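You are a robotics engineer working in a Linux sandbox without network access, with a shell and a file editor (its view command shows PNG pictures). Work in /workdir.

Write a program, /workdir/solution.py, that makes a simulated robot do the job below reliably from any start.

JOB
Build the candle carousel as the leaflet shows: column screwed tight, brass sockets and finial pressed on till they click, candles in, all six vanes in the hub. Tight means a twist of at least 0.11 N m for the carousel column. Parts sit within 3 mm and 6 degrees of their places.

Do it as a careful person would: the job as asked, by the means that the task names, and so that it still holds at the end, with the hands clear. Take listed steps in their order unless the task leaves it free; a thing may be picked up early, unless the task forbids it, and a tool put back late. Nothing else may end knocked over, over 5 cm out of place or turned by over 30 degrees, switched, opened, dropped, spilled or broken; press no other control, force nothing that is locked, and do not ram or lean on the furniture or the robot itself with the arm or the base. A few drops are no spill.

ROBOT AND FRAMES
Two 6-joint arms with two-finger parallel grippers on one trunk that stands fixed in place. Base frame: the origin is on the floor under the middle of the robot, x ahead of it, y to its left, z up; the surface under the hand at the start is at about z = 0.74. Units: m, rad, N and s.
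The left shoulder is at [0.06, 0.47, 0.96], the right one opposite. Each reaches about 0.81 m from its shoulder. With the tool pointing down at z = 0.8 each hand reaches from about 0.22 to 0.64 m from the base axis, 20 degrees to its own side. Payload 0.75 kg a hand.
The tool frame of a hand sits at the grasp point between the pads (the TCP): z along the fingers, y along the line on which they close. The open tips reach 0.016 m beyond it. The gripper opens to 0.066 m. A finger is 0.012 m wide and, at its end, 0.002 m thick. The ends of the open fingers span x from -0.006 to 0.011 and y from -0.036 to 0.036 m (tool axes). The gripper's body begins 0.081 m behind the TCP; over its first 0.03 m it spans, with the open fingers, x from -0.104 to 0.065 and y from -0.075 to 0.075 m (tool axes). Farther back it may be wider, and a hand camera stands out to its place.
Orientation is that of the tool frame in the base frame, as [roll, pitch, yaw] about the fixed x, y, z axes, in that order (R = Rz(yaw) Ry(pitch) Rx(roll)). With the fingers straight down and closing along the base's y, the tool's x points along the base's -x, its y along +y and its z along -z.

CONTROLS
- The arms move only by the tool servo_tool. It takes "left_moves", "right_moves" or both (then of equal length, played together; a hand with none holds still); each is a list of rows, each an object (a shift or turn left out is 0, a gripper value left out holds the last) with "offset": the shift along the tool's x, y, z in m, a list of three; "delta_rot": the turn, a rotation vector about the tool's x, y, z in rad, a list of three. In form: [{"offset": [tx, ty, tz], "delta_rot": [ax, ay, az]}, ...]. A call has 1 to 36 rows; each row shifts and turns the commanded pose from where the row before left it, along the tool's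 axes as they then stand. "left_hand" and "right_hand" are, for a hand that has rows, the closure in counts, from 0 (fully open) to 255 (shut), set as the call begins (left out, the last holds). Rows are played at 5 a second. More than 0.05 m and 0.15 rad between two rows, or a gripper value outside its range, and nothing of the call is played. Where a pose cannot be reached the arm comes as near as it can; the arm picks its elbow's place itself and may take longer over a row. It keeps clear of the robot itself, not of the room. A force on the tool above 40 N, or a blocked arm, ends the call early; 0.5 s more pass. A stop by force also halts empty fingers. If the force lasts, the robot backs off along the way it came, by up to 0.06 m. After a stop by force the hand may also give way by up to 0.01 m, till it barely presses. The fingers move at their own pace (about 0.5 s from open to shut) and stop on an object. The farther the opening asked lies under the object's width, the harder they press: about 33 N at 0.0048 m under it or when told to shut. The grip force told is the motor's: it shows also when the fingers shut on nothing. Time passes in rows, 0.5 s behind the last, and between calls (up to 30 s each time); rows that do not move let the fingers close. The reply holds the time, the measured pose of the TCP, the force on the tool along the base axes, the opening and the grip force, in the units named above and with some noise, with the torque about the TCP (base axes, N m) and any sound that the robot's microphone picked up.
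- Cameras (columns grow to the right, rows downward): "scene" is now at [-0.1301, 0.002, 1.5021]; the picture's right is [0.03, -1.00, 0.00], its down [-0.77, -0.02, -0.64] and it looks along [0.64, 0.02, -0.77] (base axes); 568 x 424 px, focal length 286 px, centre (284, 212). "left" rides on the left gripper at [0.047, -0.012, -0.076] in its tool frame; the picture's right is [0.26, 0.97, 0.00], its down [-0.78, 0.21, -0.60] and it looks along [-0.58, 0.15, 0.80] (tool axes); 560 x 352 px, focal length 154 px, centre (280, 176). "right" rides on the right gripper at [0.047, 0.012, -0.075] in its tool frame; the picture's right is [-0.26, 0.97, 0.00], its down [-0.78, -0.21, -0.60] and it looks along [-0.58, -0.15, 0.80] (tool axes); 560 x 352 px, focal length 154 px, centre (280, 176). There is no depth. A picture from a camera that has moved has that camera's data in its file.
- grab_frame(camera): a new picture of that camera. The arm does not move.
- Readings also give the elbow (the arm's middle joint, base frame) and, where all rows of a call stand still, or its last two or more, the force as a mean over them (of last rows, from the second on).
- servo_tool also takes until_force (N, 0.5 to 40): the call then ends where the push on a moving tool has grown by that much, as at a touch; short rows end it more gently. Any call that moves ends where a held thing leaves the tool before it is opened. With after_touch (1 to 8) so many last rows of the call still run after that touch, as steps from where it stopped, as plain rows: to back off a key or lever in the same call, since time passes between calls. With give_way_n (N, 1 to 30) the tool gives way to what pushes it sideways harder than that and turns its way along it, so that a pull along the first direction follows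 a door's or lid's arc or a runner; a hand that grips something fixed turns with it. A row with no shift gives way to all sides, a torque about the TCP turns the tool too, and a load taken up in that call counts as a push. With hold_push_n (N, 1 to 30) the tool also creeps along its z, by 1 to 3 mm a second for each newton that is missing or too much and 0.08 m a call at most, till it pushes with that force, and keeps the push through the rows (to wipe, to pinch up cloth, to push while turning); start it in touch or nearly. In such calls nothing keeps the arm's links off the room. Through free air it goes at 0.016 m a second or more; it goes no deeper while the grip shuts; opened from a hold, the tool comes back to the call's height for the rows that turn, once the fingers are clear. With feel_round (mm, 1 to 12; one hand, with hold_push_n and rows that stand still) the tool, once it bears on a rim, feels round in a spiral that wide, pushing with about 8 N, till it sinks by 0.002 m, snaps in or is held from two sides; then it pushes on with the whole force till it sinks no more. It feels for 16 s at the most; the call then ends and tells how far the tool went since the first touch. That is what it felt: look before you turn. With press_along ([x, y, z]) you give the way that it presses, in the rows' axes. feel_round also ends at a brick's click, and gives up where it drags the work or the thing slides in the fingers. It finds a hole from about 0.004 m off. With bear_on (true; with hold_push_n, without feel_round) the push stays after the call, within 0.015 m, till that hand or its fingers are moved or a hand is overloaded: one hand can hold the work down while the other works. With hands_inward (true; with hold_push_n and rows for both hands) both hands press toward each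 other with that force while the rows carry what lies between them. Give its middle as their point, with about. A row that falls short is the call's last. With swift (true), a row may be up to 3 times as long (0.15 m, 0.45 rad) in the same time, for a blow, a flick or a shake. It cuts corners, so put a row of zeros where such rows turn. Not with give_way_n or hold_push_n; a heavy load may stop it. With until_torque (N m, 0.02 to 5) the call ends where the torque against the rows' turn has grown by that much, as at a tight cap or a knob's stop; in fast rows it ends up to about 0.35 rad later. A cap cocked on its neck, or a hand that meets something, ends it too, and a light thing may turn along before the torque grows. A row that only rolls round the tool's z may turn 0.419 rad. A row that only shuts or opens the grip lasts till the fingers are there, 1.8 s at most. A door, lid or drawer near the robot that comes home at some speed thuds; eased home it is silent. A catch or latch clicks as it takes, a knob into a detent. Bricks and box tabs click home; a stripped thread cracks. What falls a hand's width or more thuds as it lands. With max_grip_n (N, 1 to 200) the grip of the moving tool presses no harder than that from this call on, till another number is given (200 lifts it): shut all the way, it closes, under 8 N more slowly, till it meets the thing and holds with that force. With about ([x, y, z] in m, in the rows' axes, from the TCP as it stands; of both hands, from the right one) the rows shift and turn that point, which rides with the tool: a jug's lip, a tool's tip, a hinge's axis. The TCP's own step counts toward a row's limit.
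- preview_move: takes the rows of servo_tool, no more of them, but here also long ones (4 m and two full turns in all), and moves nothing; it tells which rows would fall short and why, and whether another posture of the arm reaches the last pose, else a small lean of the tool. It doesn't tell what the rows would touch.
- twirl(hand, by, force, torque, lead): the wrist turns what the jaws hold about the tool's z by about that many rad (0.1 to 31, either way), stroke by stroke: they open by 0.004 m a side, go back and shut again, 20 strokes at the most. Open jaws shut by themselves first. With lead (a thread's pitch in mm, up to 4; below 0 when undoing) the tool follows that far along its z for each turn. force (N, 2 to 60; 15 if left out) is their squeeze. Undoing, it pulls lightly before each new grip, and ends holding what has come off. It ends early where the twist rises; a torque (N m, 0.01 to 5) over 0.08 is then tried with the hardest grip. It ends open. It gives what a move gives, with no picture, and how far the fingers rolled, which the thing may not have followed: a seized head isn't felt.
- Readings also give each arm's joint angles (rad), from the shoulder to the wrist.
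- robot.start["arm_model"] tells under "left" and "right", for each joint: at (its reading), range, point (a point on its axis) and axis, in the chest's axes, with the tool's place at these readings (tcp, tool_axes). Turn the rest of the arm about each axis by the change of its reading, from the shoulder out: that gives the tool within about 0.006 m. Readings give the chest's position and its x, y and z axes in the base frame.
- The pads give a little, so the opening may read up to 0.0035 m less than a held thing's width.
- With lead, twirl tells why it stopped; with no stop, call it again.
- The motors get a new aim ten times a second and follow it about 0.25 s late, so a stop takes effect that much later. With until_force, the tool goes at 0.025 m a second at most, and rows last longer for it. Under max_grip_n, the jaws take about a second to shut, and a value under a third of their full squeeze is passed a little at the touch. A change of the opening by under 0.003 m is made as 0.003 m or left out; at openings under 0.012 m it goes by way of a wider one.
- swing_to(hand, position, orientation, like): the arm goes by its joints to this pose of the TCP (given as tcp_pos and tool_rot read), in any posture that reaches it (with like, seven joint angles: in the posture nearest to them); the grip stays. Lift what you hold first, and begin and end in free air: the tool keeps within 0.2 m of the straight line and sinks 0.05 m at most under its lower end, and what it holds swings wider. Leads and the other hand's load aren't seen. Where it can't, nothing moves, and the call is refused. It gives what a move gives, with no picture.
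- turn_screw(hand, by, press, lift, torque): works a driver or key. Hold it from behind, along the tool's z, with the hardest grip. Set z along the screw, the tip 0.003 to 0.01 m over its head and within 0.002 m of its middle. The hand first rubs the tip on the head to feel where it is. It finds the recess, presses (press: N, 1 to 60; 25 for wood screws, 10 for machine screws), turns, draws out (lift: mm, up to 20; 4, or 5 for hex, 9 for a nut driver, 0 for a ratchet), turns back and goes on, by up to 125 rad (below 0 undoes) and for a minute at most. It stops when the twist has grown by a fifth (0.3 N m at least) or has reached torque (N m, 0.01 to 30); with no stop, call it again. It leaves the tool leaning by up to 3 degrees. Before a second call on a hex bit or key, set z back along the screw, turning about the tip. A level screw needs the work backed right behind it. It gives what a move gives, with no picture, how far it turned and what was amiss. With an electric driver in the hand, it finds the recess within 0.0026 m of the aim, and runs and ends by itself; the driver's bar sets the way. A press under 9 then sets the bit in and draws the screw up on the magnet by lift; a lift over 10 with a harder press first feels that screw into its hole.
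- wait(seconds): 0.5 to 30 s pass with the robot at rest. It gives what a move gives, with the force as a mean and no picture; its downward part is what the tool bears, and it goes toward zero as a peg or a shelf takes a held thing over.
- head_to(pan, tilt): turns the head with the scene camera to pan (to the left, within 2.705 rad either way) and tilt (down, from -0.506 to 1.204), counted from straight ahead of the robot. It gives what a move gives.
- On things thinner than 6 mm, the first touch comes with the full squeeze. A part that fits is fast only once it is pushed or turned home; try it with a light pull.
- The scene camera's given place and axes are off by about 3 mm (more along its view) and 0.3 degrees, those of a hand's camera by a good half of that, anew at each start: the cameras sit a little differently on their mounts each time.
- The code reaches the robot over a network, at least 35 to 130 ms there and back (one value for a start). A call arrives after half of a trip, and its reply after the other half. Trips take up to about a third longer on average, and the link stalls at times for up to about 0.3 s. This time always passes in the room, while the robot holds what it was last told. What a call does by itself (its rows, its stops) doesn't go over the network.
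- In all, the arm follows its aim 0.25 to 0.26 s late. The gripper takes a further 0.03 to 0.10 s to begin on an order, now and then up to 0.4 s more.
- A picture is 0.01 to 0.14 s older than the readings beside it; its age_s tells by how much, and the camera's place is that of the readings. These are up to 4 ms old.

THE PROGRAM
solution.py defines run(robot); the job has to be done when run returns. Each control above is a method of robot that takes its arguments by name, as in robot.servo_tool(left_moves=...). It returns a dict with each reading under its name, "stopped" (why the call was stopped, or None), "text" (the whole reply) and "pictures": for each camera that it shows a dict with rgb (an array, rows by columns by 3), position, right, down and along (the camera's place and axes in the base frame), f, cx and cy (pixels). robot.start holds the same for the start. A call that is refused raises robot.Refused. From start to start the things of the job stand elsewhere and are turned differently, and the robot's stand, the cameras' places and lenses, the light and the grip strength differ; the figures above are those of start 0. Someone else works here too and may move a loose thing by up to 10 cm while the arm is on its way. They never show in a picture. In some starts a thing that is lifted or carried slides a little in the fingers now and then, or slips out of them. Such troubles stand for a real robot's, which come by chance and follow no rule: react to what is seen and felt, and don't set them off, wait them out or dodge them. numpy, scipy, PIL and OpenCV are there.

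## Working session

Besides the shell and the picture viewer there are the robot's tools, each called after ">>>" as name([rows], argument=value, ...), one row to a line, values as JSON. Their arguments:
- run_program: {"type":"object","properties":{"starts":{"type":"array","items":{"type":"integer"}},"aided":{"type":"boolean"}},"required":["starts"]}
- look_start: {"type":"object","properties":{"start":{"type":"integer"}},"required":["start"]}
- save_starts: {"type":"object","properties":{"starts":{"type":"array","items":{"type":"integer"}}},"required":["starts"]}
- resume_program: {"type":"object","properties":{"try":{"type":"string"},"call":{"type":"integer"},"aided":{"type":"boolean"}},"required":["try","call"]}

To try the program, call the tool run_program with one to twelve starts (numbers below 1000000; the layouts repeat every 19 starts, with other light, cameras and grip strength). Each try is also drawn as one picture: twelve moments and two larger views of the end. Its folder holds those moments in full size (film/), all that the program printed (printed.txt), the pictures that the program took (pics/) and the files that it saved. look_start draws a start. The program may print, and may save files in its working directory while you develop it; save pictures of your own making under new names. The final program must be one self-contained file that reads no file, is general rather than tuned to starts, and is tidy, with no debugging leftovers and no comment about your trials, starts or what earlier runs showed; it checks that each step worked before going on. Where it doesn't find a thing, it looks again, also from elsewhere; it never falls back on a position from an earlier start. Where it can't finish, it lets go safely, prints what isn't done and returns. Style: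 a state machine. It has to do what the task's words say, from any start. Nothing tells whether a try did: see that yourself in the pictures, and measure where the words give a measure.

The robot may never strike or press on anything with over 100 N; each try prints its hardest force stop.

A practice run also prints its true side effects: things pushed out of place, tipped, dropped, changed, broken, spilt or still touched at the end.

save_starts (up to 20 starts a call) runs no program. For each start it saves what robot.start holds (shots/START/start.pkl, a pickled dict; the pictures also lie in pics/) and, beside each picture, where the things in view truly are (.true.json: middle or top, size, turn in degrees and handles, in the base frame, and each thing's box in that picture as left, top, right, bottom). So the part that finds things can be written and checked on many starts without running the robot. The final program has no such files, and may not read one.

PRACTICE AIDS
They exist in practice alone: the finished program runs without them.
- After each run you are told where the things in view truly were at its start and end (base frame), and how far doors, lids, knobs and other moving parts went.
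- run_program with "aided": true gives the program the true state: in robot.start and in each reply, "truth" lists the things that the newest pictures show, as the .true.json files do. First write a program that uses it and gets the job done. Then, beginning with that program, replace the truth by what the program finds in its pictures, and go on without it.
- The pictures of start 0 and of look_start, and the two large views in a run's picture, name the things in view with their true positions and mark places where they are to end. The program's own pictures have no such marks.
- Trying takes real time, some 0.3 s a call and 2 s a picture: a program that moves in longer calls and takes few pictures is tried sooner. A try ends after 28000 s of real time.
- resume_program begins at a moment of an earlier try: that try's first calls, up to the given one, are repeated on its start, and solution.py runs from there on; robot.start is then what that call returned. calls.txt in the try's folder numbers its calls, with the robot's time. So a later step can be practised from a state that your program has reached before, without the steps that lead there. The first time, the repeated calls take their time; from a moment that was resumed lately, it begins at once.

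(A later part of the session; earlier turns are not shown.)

```bash
cd /workdir/dev; cat m1_kin.py m4_world.py m5_parts.py
```

```text
"""Builds the candle carousel: column, sockets, candles, hub, vanes, finial."""
import collections
import copy
import functools
import itertools

import cv2
import numpy as np
from scipy import ndimage
from scipy.spatial import ConvexHull, cKDTree
from scipy.spatial.transform import Rotation

# ---------------------------------------------------------------- geometry

EX, EY, EZ = np.eye(3)
HANDS = ('left', 'right')


def unit(v):
    v = np.asarray(v, float)
    return v / np.maximum(np.linalg.norm(v, axis=-1, keepdims=True), 1e-12)


def norm(v):
    return np.linalg.norm(v, axis=-1)


def wrap(angle, period=2 * np.pi):
    return (angle + period / 2) % period - period / 2


def turn(axis, angle):
    """Homogeneous turn about coordinate axis 0, 1 or 2; the angle may be an array."""
    angle = np.asarray(angle, float)
    T = np.zeros(angle.shape + (4, 4))
    i, j = (axis + 1) % 3, (axis + 2) % 3
    T[..., axis, axis] = T[..., 3, 3] = 1
    T[..., i, i] = T[..., j, j] = np.cos(angle)
    T[..., j, i] = np.sin(angle)
    T[..., i, j] = -np.sin(angle)
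    return T


def shift(x, y=None, z=None):
    p = np.asarray(x, float) if y is None else np.stack(np.broadcast_arrays(x, y, z), -1)
    T = np.zeros(p.shape[:-1] + (4, 4)) + np.eye(4)
    T[..., :3, 3] = p
    return T


def pose(position, rotvec=(0, 0, 0)):
    T = shift(position)
    T[..., :3, :3] = Rotation.from_rotvec(rotvec).as_matrix()
    return T


def rotvec(T):
    return Rotation.from_matrix(T[..., :3, :3]).as_rotvec()


def inv(T):
    out = np.zeros_like(T)
    out[..., :3, :3] = np.swapaxes(T[..., :3, :3], -1, -2)
    out[..., :3, 3] = -np.einsum('...ij,...j->...i', out[..., :3, :3], T[..., :3, 3])
    out[..., 3, 3] = 1
    return out


def apply(T, points):
    """Points (n, 3) or one point under one pose or a stack of poses."""
    points = np.asarray(points, float)
    if points.ndim == 1:
        return T[..., :3, :3] @ points + T[..., :3, 3]
    return points @ np.swapaxes(T[..., :3, :3], -1, -2) + T[..., None, :3, 3]


def turned(T, vector, centre=None):
    """T turned by a base-frame rotation vector about a point (its own origin by default)."""
    centre = T[:3, 3] if centre is None else np.asarray(centre)
    return pose(centre, vector) @ shift(-centre) @ T


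def arc(a, b):
    """The least rotation vector that takes direction a to direction b."""
    axis = np.cross(a, b)
    if norm(axis) < 1e-9 and np.dot(a, b) < 0:
        axis = np.cross(a, EX if abs(a[0]) < 0.9 else EY) * 1e-9
    return unit(axis) * np.arctan2(norm(axis), np.dot(a, b))


def angle_between(a, b):
    return np.arccos(np.clip(np.sum(unit(a) * unit(b), -1), -1, 1))


def blend(A, B, s):
    return pose(A[:3, 3] + s * (B[:3, 3] - A[:3, 3]), s * rotvec(B @ inv(A))) @ shift(-A[:3, 3]) @ A


def laid(down):
    """The turn about the origin that makes a direction (or each of several) point down."""
    return turn(1, np.arccos(np.clip(-down[..., 2], -1, 1))) @ turn(2, -np.arctan2(down[..., 1], down[..., 0]))


def levelled(T, height):
    return shift(T[0, 3], T[1, 3], height) @ turn(2, np.arctan2(T[1, 0], T[0, 0]))


def alike(T, reference, order):
    """T spun about its z axis toward a reference pose, by whole parts of a turn, or freely if order is 0."""
    M = inv(T) @ reference
    spin = np.arctan2(M[1, 0] - M[0, 1], M[0, 0] + M[1, 1])
    return T @ turn(2, spin - wrap(spin, 2 * np.pi / order) if order else spin)


def hand_pose(position, azimuth=0.0, lean=0.0, roll=0.0):
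    """Fingers down, leaning to point toward the azimuth, the camera trailing when roll is 0."""
    return shift(position) @ turn(2, azimuth) @ turn(1, np.pi - np.asarray(lean)) @ turn(2, roll)


# -------------------------------------------------------------- kinematics

class Chain:
    """One arm's links, with the errors of its readings (joint zeros, sag, camera seat)."""

    UPPER = np.array([0.05955, 0.0, 0.3])
    FORE, HAND = 0.3, 0.2
    LOW = np.array([-3.0, -1.75, 0.30, -2.98, -1.78, -2.98])
    HIGH = np.array([3.0, 1.20, 2.95, 2.98, 2.14, 2.98])
    SPREAD = np.array([.03, .03, .03, .08, .05, .05] + [.002] * 3 + [.004] * 3 + [.008] * 3)

    def __init__(self, hand, start):
        self.side = 1 if hand == 'right' else -1
        self.shoulder = np.array(start['chest position']) + start['arm_model'][hand]['point'][1]
        self.seat = inv(read_pose(start, hand)) @ camera_pose(start['pictures'][hand])
        self.error = np.zeros(len(self.SPREAD))

    def frames(self, q):
        """Elbow, wrist and tool frames for joint angles (..., 6)."""
        q = np.moveaxis(np.asarray(q, float), -1, 0)
        s = self.side
        elbow = shift(self.shoulder) @ turn(2, s * q[0]) @ turn(1, q[1]) @ shift(self.UPPER)
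        wrist = elbow @ turn(1, q[2] - np.pi / 2) @ shift(self.FORE, 0, 0) @ turn(0, s * q[3])
        tool = wrist @ turn(1, q[4]) @ turn(0, s * q[5]) @ turn(1, np.pi / 2) @ shift(0, 0, self.HAND)
        return elbow, wrist, tool

    def forward(self, q):
        return self.frames(q)[2]

    def inverse(self, T, flip=1):
        """Joint angles with the wrist bent the way that flip says; NaN out of reach."""
        d = T[..., :3, 3] - self.HAND * T[..., :3, 2] - self.shoulder
        azimuth, upper = np.arctan2(d[..., 1], d[..., 0]), norm(self.UPPER)
        crank = np.arctan2(self.UPPER[0], self.UPPER[2])
        c = (norm(d) ** 2 - upper ** 2 - self.FORE ** 2) / (2 * upper * self.FORE)
        bend = np.arccos(np.where(abs(c) <= 1, c, np.nan))
        lift = np.arctan2(norm(d[..., :2]), d[..., 2]) \
            - np.arctan2(self.FORE * np.sin(bend), upper + self.FORE * np.cos(bend))
        M = inv(turn(2, azimuth) @ turn(1, lift + bend - np.pi / 2)) @ T @ turn(1, -np.pi / 2)
        pitch = flip * np.arccos(np.clip(M[..., 0, 0], -1, 1))
        twist = np.arctan2(flip * M[..., 1, 0], -flip * M[..., 2, 0])
        N = inv(turn(0, twist) @ turn(1, pitch)) @ M
        roll = np.arctan2(N[..., 2, 1], N[..., 1, 1])
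        s = self.side
        return np.stack([s * azimuth, lift - crank, bend + crank, s * twist, pitch, s * roll], -1)

    def inverse_near(self, T, q):
        options = np.stack([self.inverse(T, 1), self.inverse(T, -1)])
        options[..., [3, 5]] = q[[3, 5]] + wrap(options[..., [3, 5]] - q[[3, 5]])
        return options[int(abs(options[1, 3] - q[3]) < abs(options[0, 3] - q[3]))]

    def offsets(self, q, error=None):
        """True joint angles less their readings."""
        e = self.error if error is None else error
        q = np.asarray(q, float)
        fore = np.sin(q[..., 1] + q[..., 2])
        hand = np.sin(q[..., 1] + q[..., 2]) * np.cos(q[..., 4]) \
            + np.cos(q[..., 1] + q[..., 2]) * np.sin(q[..., 4]) * np.cos(q[..., 3])
        out = np.zeros(q.shape) + e[:6]
        out[..., 1] += e[12] * (np.sin(q[..., 1] + 0.2) + fore - 1.5)
        out[..., 2] += e[13] * (fore + 0.4 * hand - 1.1)
        out[..., 4] += e[14] * hand
        return out

    def correction(self, q, error=None):
        """Takes a pose as it is read at joint readings q to the true one."""
        return self.forward(q + self.offsets(q, error)) @ inv(self.forward(q))

    def true_camera(self, T, q, error=None):
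        e = self.error if error is None else error
        return self.correction(q, e) @ T @ pose(e[6:9], e[9:12])

    def allowed(self, q_true, margin=0.0):
        q = q_true - self.offsets(np.nan_to_num(q_true))
        return np.all((q >= self.LOW + margin) & (q <= self.HIGH - margin), -1)


def read_pose(reply, hand):
    return pose(reply[hand + '_tcp_pos'], Rotation.from_euler('xyz', reply[hand + '_tool_rot']).as_rotvec())


def read_joints(reply, hand):
    return np.array(reply[hand + '_joint angles'])[[0, 1, 3, 4, 5, 6]]


def camera_pose(picture):
    axes = np.array([picture['right'], picture['down'], picture['along']]).T
    return pose(picture['position'], Rotation.from_matrix(axes).as_rotvec())


# --------------------------------------------------------------- clearance

def slabs(*layers):
    return np.vstack([box(xs, ys, (z,)) for z, xs, ys in layers])


class Gripper:
    """The hand's bulk in its tool frame; a finger is given from its tip's inner face outward."""

    TIP = np.array([0.003, 0.0, 0.016])
    WIDEST = 0.066
    FINGER = slabs((16, (-1.2, 7.2), (0, 1.8)), (-50, (-21, 27), (7, 10)), (-33, (-14, 17), (28,)),
                   (-44, (-14, 17), (35,)), (-78, (-16, 20), (9, 30))) / 1000
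    BODY = [p / 1000 for p in (
        box((-20, 32), (-77, 77), (-102, -77)),
        slabs((-72, (46, 58), (-24, 24)), (-82, (30, 66), (-24, 24)), (-94, (30, 58), (-24, 24))),
        slabs((-94, (-102, -92), (-25, 25)), (-120, (-113, -40), (-25, 25)), (-140, (-80, -40), (-25, 25))),
        box((-42, 20), (-27, 27), (-135, -86)), lathe((43, -135), (43, -225), count=12))]
    FOREARM = 0.04

    def __init__(self):
        self.finger, self.body = Field([self.FINGER], 0.001, 0.03), Field(self.BODY, 0.003, 0.04)
        self.finger_planes = planes_of(self.FINGER)
        self.bulk = np.vstack(self.BODY)

    def fingers(self, opening):
        return [(self.FINGER + [0, opening / 2, 0]) * [1, side, 1] for side in (-1, 1)]

    def finger_gap(self, local, opening):
        return self.finger(np.stack([local[..., 0], abs(local[..., 1]) - opening / 2, local[..., 2]], -1))

    def finger_depths(self, view, seat):
        """For each pixel of a hand camera, the depth at which a finger hides what lies beyond."""
        height, width = view.rgb.shape[:2]
        pixels = np.stack(np.meshgrid(np.arange(0.5, width, 2), np.arange(0.5, height, 2)), -1)
        rays = np.dstack([(pixels - view.centre) / view.f, np.ones(pixels.shape[:2])]) @ seat[:3, :3].T
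        depth = np.full(pixels.shape[:2], np.inf, np.float32)
        for side in (-1, 1):
            mirror = np.array([1, side, 1])
            enter, leave = ray_spans(self.finger_planes, seat[:3, 3] * mirror - [0, view.opening / 2, 0], rays * mirror)
            depth = np.where((enter < leave) & (leave > 0), np.minimum(depth, enter), depth)
        depth[-12:] = 0
        return cv2.resize(ndimage.minimum_filter(depth, 3).astype(np.float32), (width, height), interpolation=cv2.INTER_NEAREST)

# ------------------------------------------------------------------- parts

def vane_blade():
    outline = [(36.3, 7.6), (92.5, 18.7), (99.3, 15.85), (103.7, 9.35)]
    flat = np.array([(x, side * y, z) for x, y in outline for side in (-1, 1) for z in (-1.45, 1.45)])
    return apply(shift(0, 0, 5.9) @ turn(0, np.radians(28.5)), flat)


TABLE_HEIGHT, MAT_THICKNESS, MAT_HALF = 0.74, 0.010, np.array([0.16, 0.39])
PIN_PLACES = [pose((0.062 * np.cos(a), 0.062 * np.sin(a), 0.018)) for a in np.pi / 4 + np.arange(4) * np.pi / 2]
VANE_PLACES = [turn(2, a) @ shift(0.01635, 0, 0.02) for a in np.arange(6) * np.pi / 3]
DROOP = turn(1, np.radians(3))
RACK_PLACES = {'vane': [shift(x, y, 0.0145) @ DROOP for x in (-0.135, 0.02) for y in (0.17, 0.245, 0.32)],
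               'candle': [shift(x, -0.33, 0.0) for x in (-0.105, -0.035, 0.035, 0.105)]}
SLOTS = {'column': ('foot', [shift(0, 0, 0.018)]), 'socket': ('foot', PIN_PLACES), 'candle': ('socket', [shift(0, 0, 0.0103)]),
         'hub': ('column', [shift(0, 0, 0.14)]), 'vane': ('hub', [T @ DROOP for T in VANE_PLACES]),
         'finial': ('column', [shift(0, 0, 0.170)])}
SQUARE = np.array([[1, 1, 0], [-1, 1, 0], [-1, -1, 0], [1, -1, 0]])

SHAPES = {
    'foot': Shape([('dark', lathe((85, 0), (85, 13.6), (80.8, 18), count=72)),
                   ('brass', lathe((3.9, 18), (3.9, 28.5), (2.8, 29.7), count=12))]
                  + [('brass', lathe((2.8, 18), (3.0, 23), (2.0, 24.2), count=12, centre=1000 * T[:2, 3]))
                     for T in PIN_PLACES], spacing=2.5, order=4),
    'column': Shape([('wood', lathe((15, 0), (15, 14), (11, 20))), ('wood', lathe((11, 20), (11, 95))),
                     ('wood', lathe((11, 95), (13.7, 102), (9, 110))), ('wood', lathe((9, 110), (9, 138))),
                     ('brass', lathe((8, 138), (8, 140))), (None, lathe((2.25, 140), (2.25, 179), (1, 180.3), count=12))],
                    [(ring(4, 0, 16), -EZ)], 2.0),
    'socket': Shape([('brass', lathe((9, 0), (9, 8))), ('brass', lathe((9, 7), (15, 9.3), (15, 10.3))),
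                     ('brass', lathe((9.85, 10.3), (9.85, 24.9)))],
                    [(ring(6.8, 24.9), EZ), (ring(3.1, 0, 16), -EZ)], 1.0),
    'candle': Shape([('red', lathe((6.5, 0), (6.5, 61), (1.8, 71), count=24)), (None, lathe((0.9, 71), (0.9, 79), count=6))]),
    'hub': Shape([('dark', lathe((27.55, 0), (27.55, 20), count=6, phase=np.pi / 6))],
                 [(apply(T, SQUARE * 0.0039) * 1000, EZ) for T in VANE_PLACES] + [(ring(2.2, 20, 16), EZ)], 1.2, order=6),
    'vane': Shape([('cream', vane_blade()), ('wood', box((-4.4, 39.7), (-4.9, 4.9), (0, 11.5))),
                   ('wood', box((-4, 4), (-4, 4), (-13, 0)))], order=1),
    'finial': Shape([('brass', lathe((7.6, 0), (7.6, 15.3), (6.15, 19), (2.35, 24), (0.4, 26)))],
                    [(ring(3.2, 0, 16), -EZ)], 1.0),
    'mat': Shape([('green', box((-160, 160), (-390, 390), (-10, 0)))], spacing=8),
    'racks': Shape([('wood', box((x - 12.5, x + 12.5), (157.5, 332.5), (0, 14))) for x in (-135, 20)]
                   + [('wood', box((-125, 125), (-349, -311), (0, 16))), ('wood', lathe((3, 0), (3, 10), count=8, centre=(108, -151)))],
                   spacing=2.5),
    'leaflet': Shape([('cream', slabs((1.5, (0, 150), (-210, 210)), (261, (150,), (-210, 210))))], spacing=6),
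    'other kit': Shape([(None, box((72, 300), (430, 750), (-10, 0))), (None, box((130, 300), (445, 750), (0, 130)))], spacing=7),
    'trunk': Shape([(None, box((145, 175), (-700, 700), (760, 840)))], spacing=10),
}


class Thing:
    """A part or fixture, loose at a pose or riding at a place on its host."""

    def __init__(self, kind, place, host=None):
        self.kind, self.shape, self.place, self.host = kind, SHAPES[kind], place, host

    @property
    def T(self):
        return self.place if self.host is None else self.host.T @ self.place

    @property
    def middle(self):
        return apply(self.T, self.shape.middle)


def carousel(T):
    """The finished carousel on a foot at T, in the order of building."""
    parts = [Thing('foot', T)]
    for kind, (host_kind, places) in SLOTS.items():
        parts += [Thing(kind, place, host) for host in parts if host.kind == host_kind for place in places]
    return parts


def heights(mat, points):
    """How high points lie over the table, or over the mat at its pose."""
    local = apply(inv(mat), points)
    return local[..., 2] + MAT_THICKNESS * ((abs(local[..., 0]) > MAT_HALF[0]) | (abs(local[..., 1]) > MAT_HALF[1]))


class Space:
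    """The room around the things, as they stand at one moment."""

    def __init__(self, gripper, mat, things):
        self.gripper, self.mat = gripper, mat.T
        points = [apply(mat.T, mat.shape.points)] + [apply(t.T, t.shape.skin) for t in things if t is not mat]
        self.points = np.vstack(points).astype(np.float32)
        self.tall = self.points[self.points[:, 2] > self.mat[2, 3] + 0.06]

    def part_gap(self, shape, T):
        near = self.points[norm(self.points - apply(T, shape.middle).astype(np.float32)) < shape.radius + 0.03]
        return shape.field(apply(inv(T), near)).min(initial=0.03)

    def gaps(self, chain, postures, opening, load=None):
        """The least clearance of the arm, and of a load (shape, pose in the tool), at each posture."""
        outline = np.vstack(self.gripper.fingers(opening))
        for elbow, wrist, tool in zip(*chain.frames(postures)):
            local = (self.points - tool[:3, 3].astype(np.float32)) @ tool[:3, :3].astype(np.float32)
            local = local[(abs(local[:, 0] + 0.02) < 0.13) & (abs(local[:, 1]) < 0.11) & (abs(local[:, 2] + 0.1) < 0.16)]
            link = wrist[:3, 3] - elbow[:3, 3]
            along = np.clip((self.tall - elbow[:3, 3]) @ link / (link @ link), 0, 1)
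            gap = min(self.gripper.finger_gap(local, opening).min(initial=0.03),
                      self.gripper.body(local).min(initial=0.04) - 0.004,
                      norm(self.tall - elbow[:3, 3] - along[:, None] * link).min(initial=1) - Gripper.FOREARM - 0.01,
                      heights(self.mat, apply(tool, outline)).min() + 0.002,
                      heights(self.mat, apply(tool, self.gripper.bulk)).min() - 0.004)
            if load is not None:
                shape, T = load[0], tool @ load[1]
                gap = min(gap, self.part_gap(shape, T), heights(self.mat, apply(T, shape.corners)).min())
            yield gap
```

```bash
cd /workdir/dev; cat m6_arm.py m7_way.py
```

```text
# -------------------------------------------------------------------- arms

class Trouble(Exception):
    """A step did not go as it was meant to."""


class Arm:
    """Moves one arm in true joint angles, allowing for reading errors and the joints' play."""

    STIFFNESS = np.array([43.0, 265.0, 227.0, 60.0, 60.0, 10.0])
    SCATTER = np.array([0.7, 3.0, 4.0, 2.0, 2.5, 2.0]) / 1000
    JOINT_SETS = np.array(list(itertools.product((0, 1), repeat=6)))

    def __init__(self, robot, hand, rig, gripper):
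        self.robot, self.hand, self.rig, self.gripper = robot, hand, rig, gripper
        self.chain = rig.chain[hand]
        self.play = np.array([[-3, -32, -9, -7, -9, -7], [3, -4, 4, 7, 5, 7]]) / 1000
        self.heading, self.lag, self.heard = np.zeros(6), np.zeros(6), ''
        self.depths, self.sample, self.load, self.pace = {}, robot.start['pictures'][hand], None, 1.0
        self.note(robot.start)
        self.aim, self.goal = read_pose(robot.start, hand), self.q

    def note(self, reply):
        self.reply = reply
        self.heard += ''.join(word for word in ('snap', 'click') if word in reply.get('text', ''))
        self.readings = read_joints(reply, self.hand)
        self.opening = reply[self.hand + '_gripper_width']
        self.force = np.array(reply.get(self.hand + '_mean force', reply[self.hand + '_ft_force']))
        return reply

    @property
    def T(self):
        return self.chain.correction(self.readings) @ read_pose(self.reply, self.hand)

    @property
    def q(self):
        rough = self.readings + self.chain.offsets(self.readings)
        fine = self.chain.inverse_near(self.T, rough)
        return fine if np.all(abs(fine - rough) < 0.01) else rough

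    @property
    def seat(self):
        return self.chain.seat @ pose(self.chain.error[6:9], self.chain.error[9:12])

    def lens(self, picture=None):
        """A view of this hand's camera that knows what the fingers now hide."""
        view = View(self.hand, picture or self.sample, self.readings, round(self.opening / 5e-4) * 5e-4)
        if view.opening not in self.depths:
            self.depths = dict(list(self.depths.items())[-5:])
            self.depths[view.opening] = self.gripper.finger_depths(view, self.seat)
        view.near = self.depths[view.opening]
        return view

    def look(self):
        view = self.lens(self.robot.grab_frame(camera=self.hand)['pictures'][self.hand])
        view.T, view.tool = self.rig.true_camera(view), self.T
        return view

    def rows(self, aims):
        """Rows that take the commanded pose through these true joint angles."""
        if not np.all(self.chain.allowed(aims, -0.05)):
            raise Trouble('a pose is out of reach')
        rows = []
        for T in self.chain.forward(aims - self.chain.offsets(aims)):
            start = self.aim
            count = int(max(norm(T[:3, 3] - start[:3, 3]) / 0.048, norm(rotvec(T @ inv(start))) / 0.147)) + 1
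            for k in range(count):
                step = inv(self.aim) @ blend(start, T, (k + 1) / count)
                offset, spin = step[:3, 3].round(4), rotvec(step).round(3)
                self.aim = self.aim @ pose(offset, spin)
                rows.append({'offset': offset.tolist(), 'delta_rot': spin.tolist()})
        return rows

    def send(self, rows, opening=None, **options):
        if opening is not None:
            options[self.hand + '_hand'] = int(np.clip(np.interp(opening, [0, 0.0015, 0.066], [255, 252, 0]), 0, 255))
        for first in range(0, len(rows), 36):
            self.note(self.robot.servo_tool(**{self.hand + '_moves': rows[first:first + 36]}, **options))
            if self.reply['stopped']:
                self.aim, self.goal = read_pose(self.reply, self.hand), self.q
                raise Trouble(self.reply['stopped'])
        return self.reply

    def rest(self, count=1, **options):
        return self.send([{'offset': [0, 0, 0]}] * count, **options)

    def follow(self, path, trim=0.0, rest=0, **options):
        """Run along true joint angles through free air, leading each joint by its play."""
        aims, run = [], np.zeros(6)
        for q in path:
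            step = q - self.goal
            heading = np.where(abs(step) > 0.0015, np.sign(step), self.heading)
            run = np.where(heading == self.heading, run, 0) + abs(step)
            self.heading, self.goal = heading, q
            self.lag = self.play.mean(0) + 0.45 * heading * np.ptp(self.play, axis=0) + trim
            aims.append(q + self.lag)
        reply = self.send(self.rows(np.array(aims)) + [{'offset': [0, 0, 0]}] * rest, **options)
        lag = aims[-1] - self.q
        if np.all(abs(lag) < 0.08) and not np.any(trim) and self.load is None:
            for j in np.flatnonzero(run > 0.06):
                edge = int(self.heading[j] > 0)
                self.play[edge, j] += 0.4 * (lag[j] - self.play[edge, j])
        return reply

    def line(self, A, B, step=0.02):
        """True joint angles along the straight way between two poses."""
        count = int(max(norm(B[:3, 3] - A[:3, 3]) / step, norm(rotvec(B @ inv(A))) / 0.12)) + 1
        return self.chain.inverse(np.array([blend(A, B, (k + 1) / count) for k in range(count)]))

    def sweep(self, a, b):
        """True joint angles along the straight way between two postures."""
        fine = a + np.linspace(0, 1, 41)[:, None] * (b - a)
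        T = self.chain.forward(fine)
        cost = np.maximum(norm(np.diff(T[:, :3, 3], axis=0)) / 0.04, norm(rotvec(T[1:] @ inv(T[:-1]))) / 0.135)
        cost = np.r_[0, np.cumsum(np.maximum(cost, abs(b - a).max() / 40 / 0.16) + 1e-9)] / (self.pace if self.load else 1)
        count = int(cost[-1]) + 1
        return a + np.interp(np.arange(1, count + 1) / count * cost[-1], cost, np.linspace(0, 1, 41))[:, None] * (b - a)

    def glide(self, T, step=0.02, **options):
        return self.follow(self.line(self.chain.forward(self.goal), T, step), **options)

    def ease(self, *poses):
        """Glide from pose to pose, making up each time for what was missed the time before."""
        trim = 0.0
        for T in poses:
            self.glide(T, 0.012, trim=trim, rest=2)
            trim = trim + 0.8 * np.clip(self.goal - self.q, -0.02, 0.02)

    def rates(self, point):
        """How a point of the tool frame moves and turns with each joint (6 x 6)."""
        T, moved = self.chain.forward(self.q), self.chain.forward(self.q + 1e-6 * np.eye(6))
        return np.c_[apply(moved, point) - apply(T, point), rotvec(moved @ inv(T))].T / 1e-6

    def nudge(self, change, load=0.0, rest=2):
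        """Change some joints a little; the others get aims in the middle of their play, which holds them."""
        before, heading = self.q, np.sign(change)
        self.lag = self.play.mean(0) + 0.5 * heading * np.ptp(self.play, axis=0)
        aim = before + change + self.lag + load
        self.send(self.rows(aim[None]) + [{'offset': [0, 0, 0]}] * rest)
        self.goal, self.heading = self.q, heading
        return self.q - before

    def settle(self, T, point=Gripper.TIP, within=(0.0004, 0.0012, 0.015), tries=14):
        """Bring a point of the tool frame onto its mark at T, within (across, up, turn)."""
        weight = 1 / np.repeat(within, (2, 1, 3))
        for attempt in range(tries + 1):
            miss = np.r_[apply(T, point) - apply(self.T, point), rotvec(T @ inv(self.T))] * weight
            if max(norm(miss[:2]), abs(miss[2]), norm(miss[3:])) < 1 + 0.1 * attempt or attempt == tries:
                break
            J = self.rates(point) * weight[:, None] * self.SCATTER
            options = J * self.JOINT_SETS[:, None]
            across = np.swapaxes(options, 1, 2)
            changes = np.linalg.solve(across @ options + 0.003 * np.eye(6), (across @ miss)[..., None])[..., 0]
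            cost = norm(changes @ J.T - miss) ** 2 + 0.003 * norm(changes) ** 2 + 0.3 * self.JOINT_SETS @ np.sum(J * J, 0)
            change = (changes * self.JOINT_SETS)[1 + cost[1:].argmin()] * self.SCATTER
            short = change - self.nudge(change)
            for j in np.flatnonzero(change):
                self.play[int(change[j] > 0), j] += 0.4 * np.clip(short[j], -3 * self.SCATTER[j], 3 * self.SCATTER[j])
        return miss / weight

    def sink(self, point, level):
        """Lower a point of the tool frame by the shoulder alone, to a level or till it is held up. Gives its place."""
        aim = height = apply(self.T, point)[2]
        while height > level + 0.0005 and height - aim < 0.003:
            aim = max(min(aim, height) - 0.0025, level - 0.0031)
            self.nudge(np.eye(6)[1] * (aim - height) / self.rates(point)[2, 1])
            height = apply(self.T, point)[2]
        return apply(self.T, point)

    def steer(self, aim, steps, rest):
        """Take the joints' aims evenly from where they are to new ones."""
        before = self.chain.inverse_near(self.aim, self.readings)
        before = before + self.chain.offsets(before)
        self.send(self.rows(np.linspace(before, aim, steps + 1)[1:]) + [{'offset': [0, 0, 0]}] * rest)

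    def bear(self, T, force=(0, 0, 0), point=Gripper.TIP, steps=2, rest=1):
        """Go on to T with the lag that the joints now have, bearing on a point with a force."""
        q = self.chain.inverse(T)
        rates = (apply(self.chain.forward(q + 1e-5 * np.eye(6)), point) - apply(T, point)) / 1e-5
        self.steer(q + self.lag + rates @ np.asarray(force, float) / self.STIFFNESS, steps, rest)
        self.goal = q

    def press(self, axis, forces):
        """Press down harder and harder, keeping the fingertips over a point, till something snaps."""
        T = self.T
        for force in forces:
            if not self.heard:
                drift = apply(self.T, Gripper.TIP) - axis
                T = shift(*(-0.6 * drift[:2]), self.T[2, 3] - T[2, 3]) @ T
                self.bear(T, -force * EZ, rest=2)
                log('press', force, mm(apply(self.T, Gripper.TIP) - axis), self.force, self.heard)  #dev

    def roll(self, T, force):
        """Turn the wrist on to a pose while bearing down with a force."""
        q = self.chain.inverse(T)
        aim = q + self.play.mean(0)
        aim[1] = q[1] + self.play[1, 1] - force * self.rates(np.zeros(3))[2, 1] / self.STIFFNESS[1]
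        self.steer(aim, 4, 2)
        self.goal = self.q

    def resync(self):
        """Make the commanded pose known again, after calls that have shifted it by themselves."""
        q = self.q + self.play.mean(0)
        q = q - self.chain.offsets(q)
        self.aim, self.goal = self.chain.forward(q), self.q
        self.note(self.robot.swing_to(hand=self.hand, position=self.aim[:3, 3].tolist(), like=np.insert(q, 2, 0).tolist(),
                                      orientation=Rotation.from_matrix(self.aim[:3, :3]).as_euler('xyz').tolist()))

# ------------------------------------------------------ routes and lookouts

def strain(chain, q):
    """How awkward postures are; infinite where the arm cannot take them."""
    with np.errstate(invalid='ignore'):
        cost = (np.maximum(0, 0.9 - q[..., 2]) / 0.45) ** 2 + (np.maximum(0, 0.6 - q[..., 4]) / 0.3) ** 2 \
            + (np.maximum(0, q[..., 4] - 1.8) / 0.3) ** 2 + 0.3 * np.maximum(0, abs(q[..., 3]) - 1.2) ** 2 \
            + (np.maximum(0, q[..., 2] - 2.4) / 0.3) ** 2 + 0.02 * q[..., 5] ** 2
        fine = chain.allowed(q, 0.04) & (q[..., 2] > 0.42) & (q[..., 4] > 0.22) & (abs(q[..., 0]) < 1.9)
    return np.where(fine, cost, np.inf)


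def route(arm, space, goal, rng, margin=0.022):
    """Postures to pass on a clear way to a goal posture; None if there is none."""
    chain, start, load = arm.chain, arm.goal, arm.load
    ends = list(space.gaps(chain, np.array([start, goal]), arm.opening, load))
    leads = np.array([0.55, 0.55, 0.35, 0.12, 0.2, 0.11])

    def lengths(stops):
        return norm(np.diff(stops, axis=0) * leads)

    def slack(stops):
        marks = np.r_[0, np.cumsum(lengths(stops) + 1e-9)]
        along = rng.permutation(np.arange(0.006, marks[-1], 0.012))
        postures = np.array([np.interp(along, marks, joint) for joint in stops.T]).T
        needs = np.minimum(margin, np.minimum(ends[0] + 0.12 * along, ends[1] + 0.12 * (marks[-1] - along)) - 0.003)
        return all(gap >= need for gap, need in zip(space.gaps(chain, postures, arm.opening, load), needs))

    ways = [np.array([start, goal])]
    for size in np.linspace(0.05, 1, 160):
        vias = [q + size * rng.uniform([-.35, -.9, -.1, 0, 0, 0], [.35, -.1, .7, 0, 0, 0]) for q in (start, goal)]
        vias = [np.clip(q, chain.LOW + 0.15, chain.HIGH - 0.05) for q in vias]
        ways.append(np.array([start] + [vias, vias, vias[:1], vias[1:]][rng.integers(4)] + [goal]))
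    return next((way[1:] for way in sorted(ways, key=lambda way: lengths(way).sum()) if slack(way)), None)


def sight(arm, tools, targets):
    """For tool poses, the targets' offsets from the camera and whether it would see them."""
    cameras = tools @ arm.seat
    local = apply(inv(cameras), targets)
    lens = arm.lens()
    pixels = local[..., :2] / np.maximum(local[..., 2:], 1e-3) * lens.f + lens.centre
    inside = np.all(abs(pixels - lens.centre) < lens.centre - 12, -1)
    if arm.load:
        shape, H = arm.load
        inside &= ~shape.hides(H, arm.seat[:3, 3], apply(inv(tools), targets).reshape(-1, 3)).reshape(inside.shape)
    return targets - cameras[:, None, :3, 3], inside & lens.sees(pixels, local[..., 2])


def tour(arm, postures):
    """The postures in a short order, from where the arm is."""
    order = [arm.goal]
    while postures:
        order.append(postures.pop(int(np.argmin(norm((np.array(postures) - order[-1]) * [3, 3, 2, 1, 1, 1])))))
    return order[1:]


def glances(arm, space, T, targets, count, rng):
    """Postures near a tool pose, with the tool turned the same, whose pictures fix the targets' place best."""
    tools = T @ shift(rng.uniform([-0.06, -0.06, -0.07], [0.05, 0.06, 0.0], (400, 3)))
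    postures = arm.chain.inverse(tools)
    keep = strain(arm.chain, postures) < strain(arm.chain, arm.chain.inverse(T)) + 1
    postures, (offsets, seen) = postures[keep], sight(arm, tools[keep], targets)
    way = unit(offsets.mean(1))
    gains = (seen.mean(1) ** 2 / norm(offsets.mean(1)) ** 2)[:, None, None] * (np.eye(3) - way[:, :, None] * way[:, None])
    known, chosen, free = 0.5 * np.eye(3), [], np.ones(len(postures), bool)
    while len(chosen) < count and free.any():
        best = np.where(free, np.trace(np.linalg.inv(known + gains), axis1=1, axis2=2), np.inf).argmin()
        free[best] = False
        if next(space.gaps(arm.chain, postures[best][None], arm.opening, arm.load)) > 0.016:
            free &= norm(way - way[best]) > 0.12
            known = known + gains[best]
            chosen.append(postures[best])
    return tour(arm, chosen)


def lookouts(arm, space, targets, count, rng, lowest, margin=0.03):
    """Postures whose pictures together cover the targets, in a short order."""
    chain, n = arm.chain, 2500
    aims = targets[rng.integers(len(targets), size=n)]
    radial = np.arctan2(*(aims - chain.shoulder)[:, 1::-1].T)
    tools = hand_pose(aims, radial + rng.uniform(-1, 1, n), rng.uniform(0, 0.75, n), rng.uniform(-np.pi, np.pi, n))
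    rays = unit(np.c_[rng.uniform(-0.7, 0.7, n), rng.uniform(-0.9, -0.2, n), np.ones(n)]) * rng.uniform(0.17, 0.36, (n, 1))
    tools = tools @ shift(-apply(arm.seat, rays))
    postures = chain.inverse(tools)
    keep = (strain(chain, postures) < 1.0) & (tools[:, 2, 3] > lowest)
    tools, postures = tools[keep], postures[keep]
    offsets, seen = sight(arm, tools, targets)
    detail = seen * np.maximum(0, -unit(offsets)[..., 2]) ** 2 * (0.2 / np.maximum(norm(offsets), 0.2)) ** 2
    covered, chosen, open_ = np.full(len(targets), 0.15), [], np.ones(len(tools), bool)
    while len(chosen) < count and open_.any():
        best = np.where(open_, np.sum(1 / covered - 1 / (covered + detail), 1), -1).argmax()
        open_[best] = False
        if next(space.gaps(chain, postures[best][None], arm.opening, arm.load)) >= margin:
            open_ &= norm(tools[:, :3, 3] - tools[best, :3, 3]) > 0.04
            covered += detail[best]
            chosen.append(postures[best])
    return tour(arm, chosen)


class Body:
    """Both arms. One works while the other waits out at its side."""

    def __init__(self, robot, rng):
        self.robot, self.rng, self.rig, self.gripper = robot, rng, Rig(robot.start), Gripper()
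        self.arms, self.busy = {hand: Arm(robot, hand, self.rig, self.gripper) for hand in HANDS}, None

    @staticmethod
    def waiting_posture(arm):
        return arm.chain.inverse(hand_pose([0.25, -0.66 * arm.chain.side, 1.05], -0.7 * arm.chain.side, 0.1))

    def travel(self, arm, posture, space, **options):
        if self.busy is not arm:
            self.park(space)
            arm.resync()
        self.busy = arm
        stops = route(arm, space, posture, self.rng) if np.isfinite(strain(arm.chain, posture)) else None
        if stops is None:
            raise Trouble('there is no clear way')
        arm.follow(np.vstack([arm.sweep(a, b) for a, b in zip([arm.goal, *stops], stops)]), **options)

    def park(self, space):
        if self.busy:
            self.travel(self.busy, self.waiting_posture(self.busy), space)
            self.busy = None

    def look_from(self, arm, postures, space):
        views = []
        for posture in postures:
            self.travel(arm, posture, space, rest=2)
            views.append(arm.look())
        return views
```

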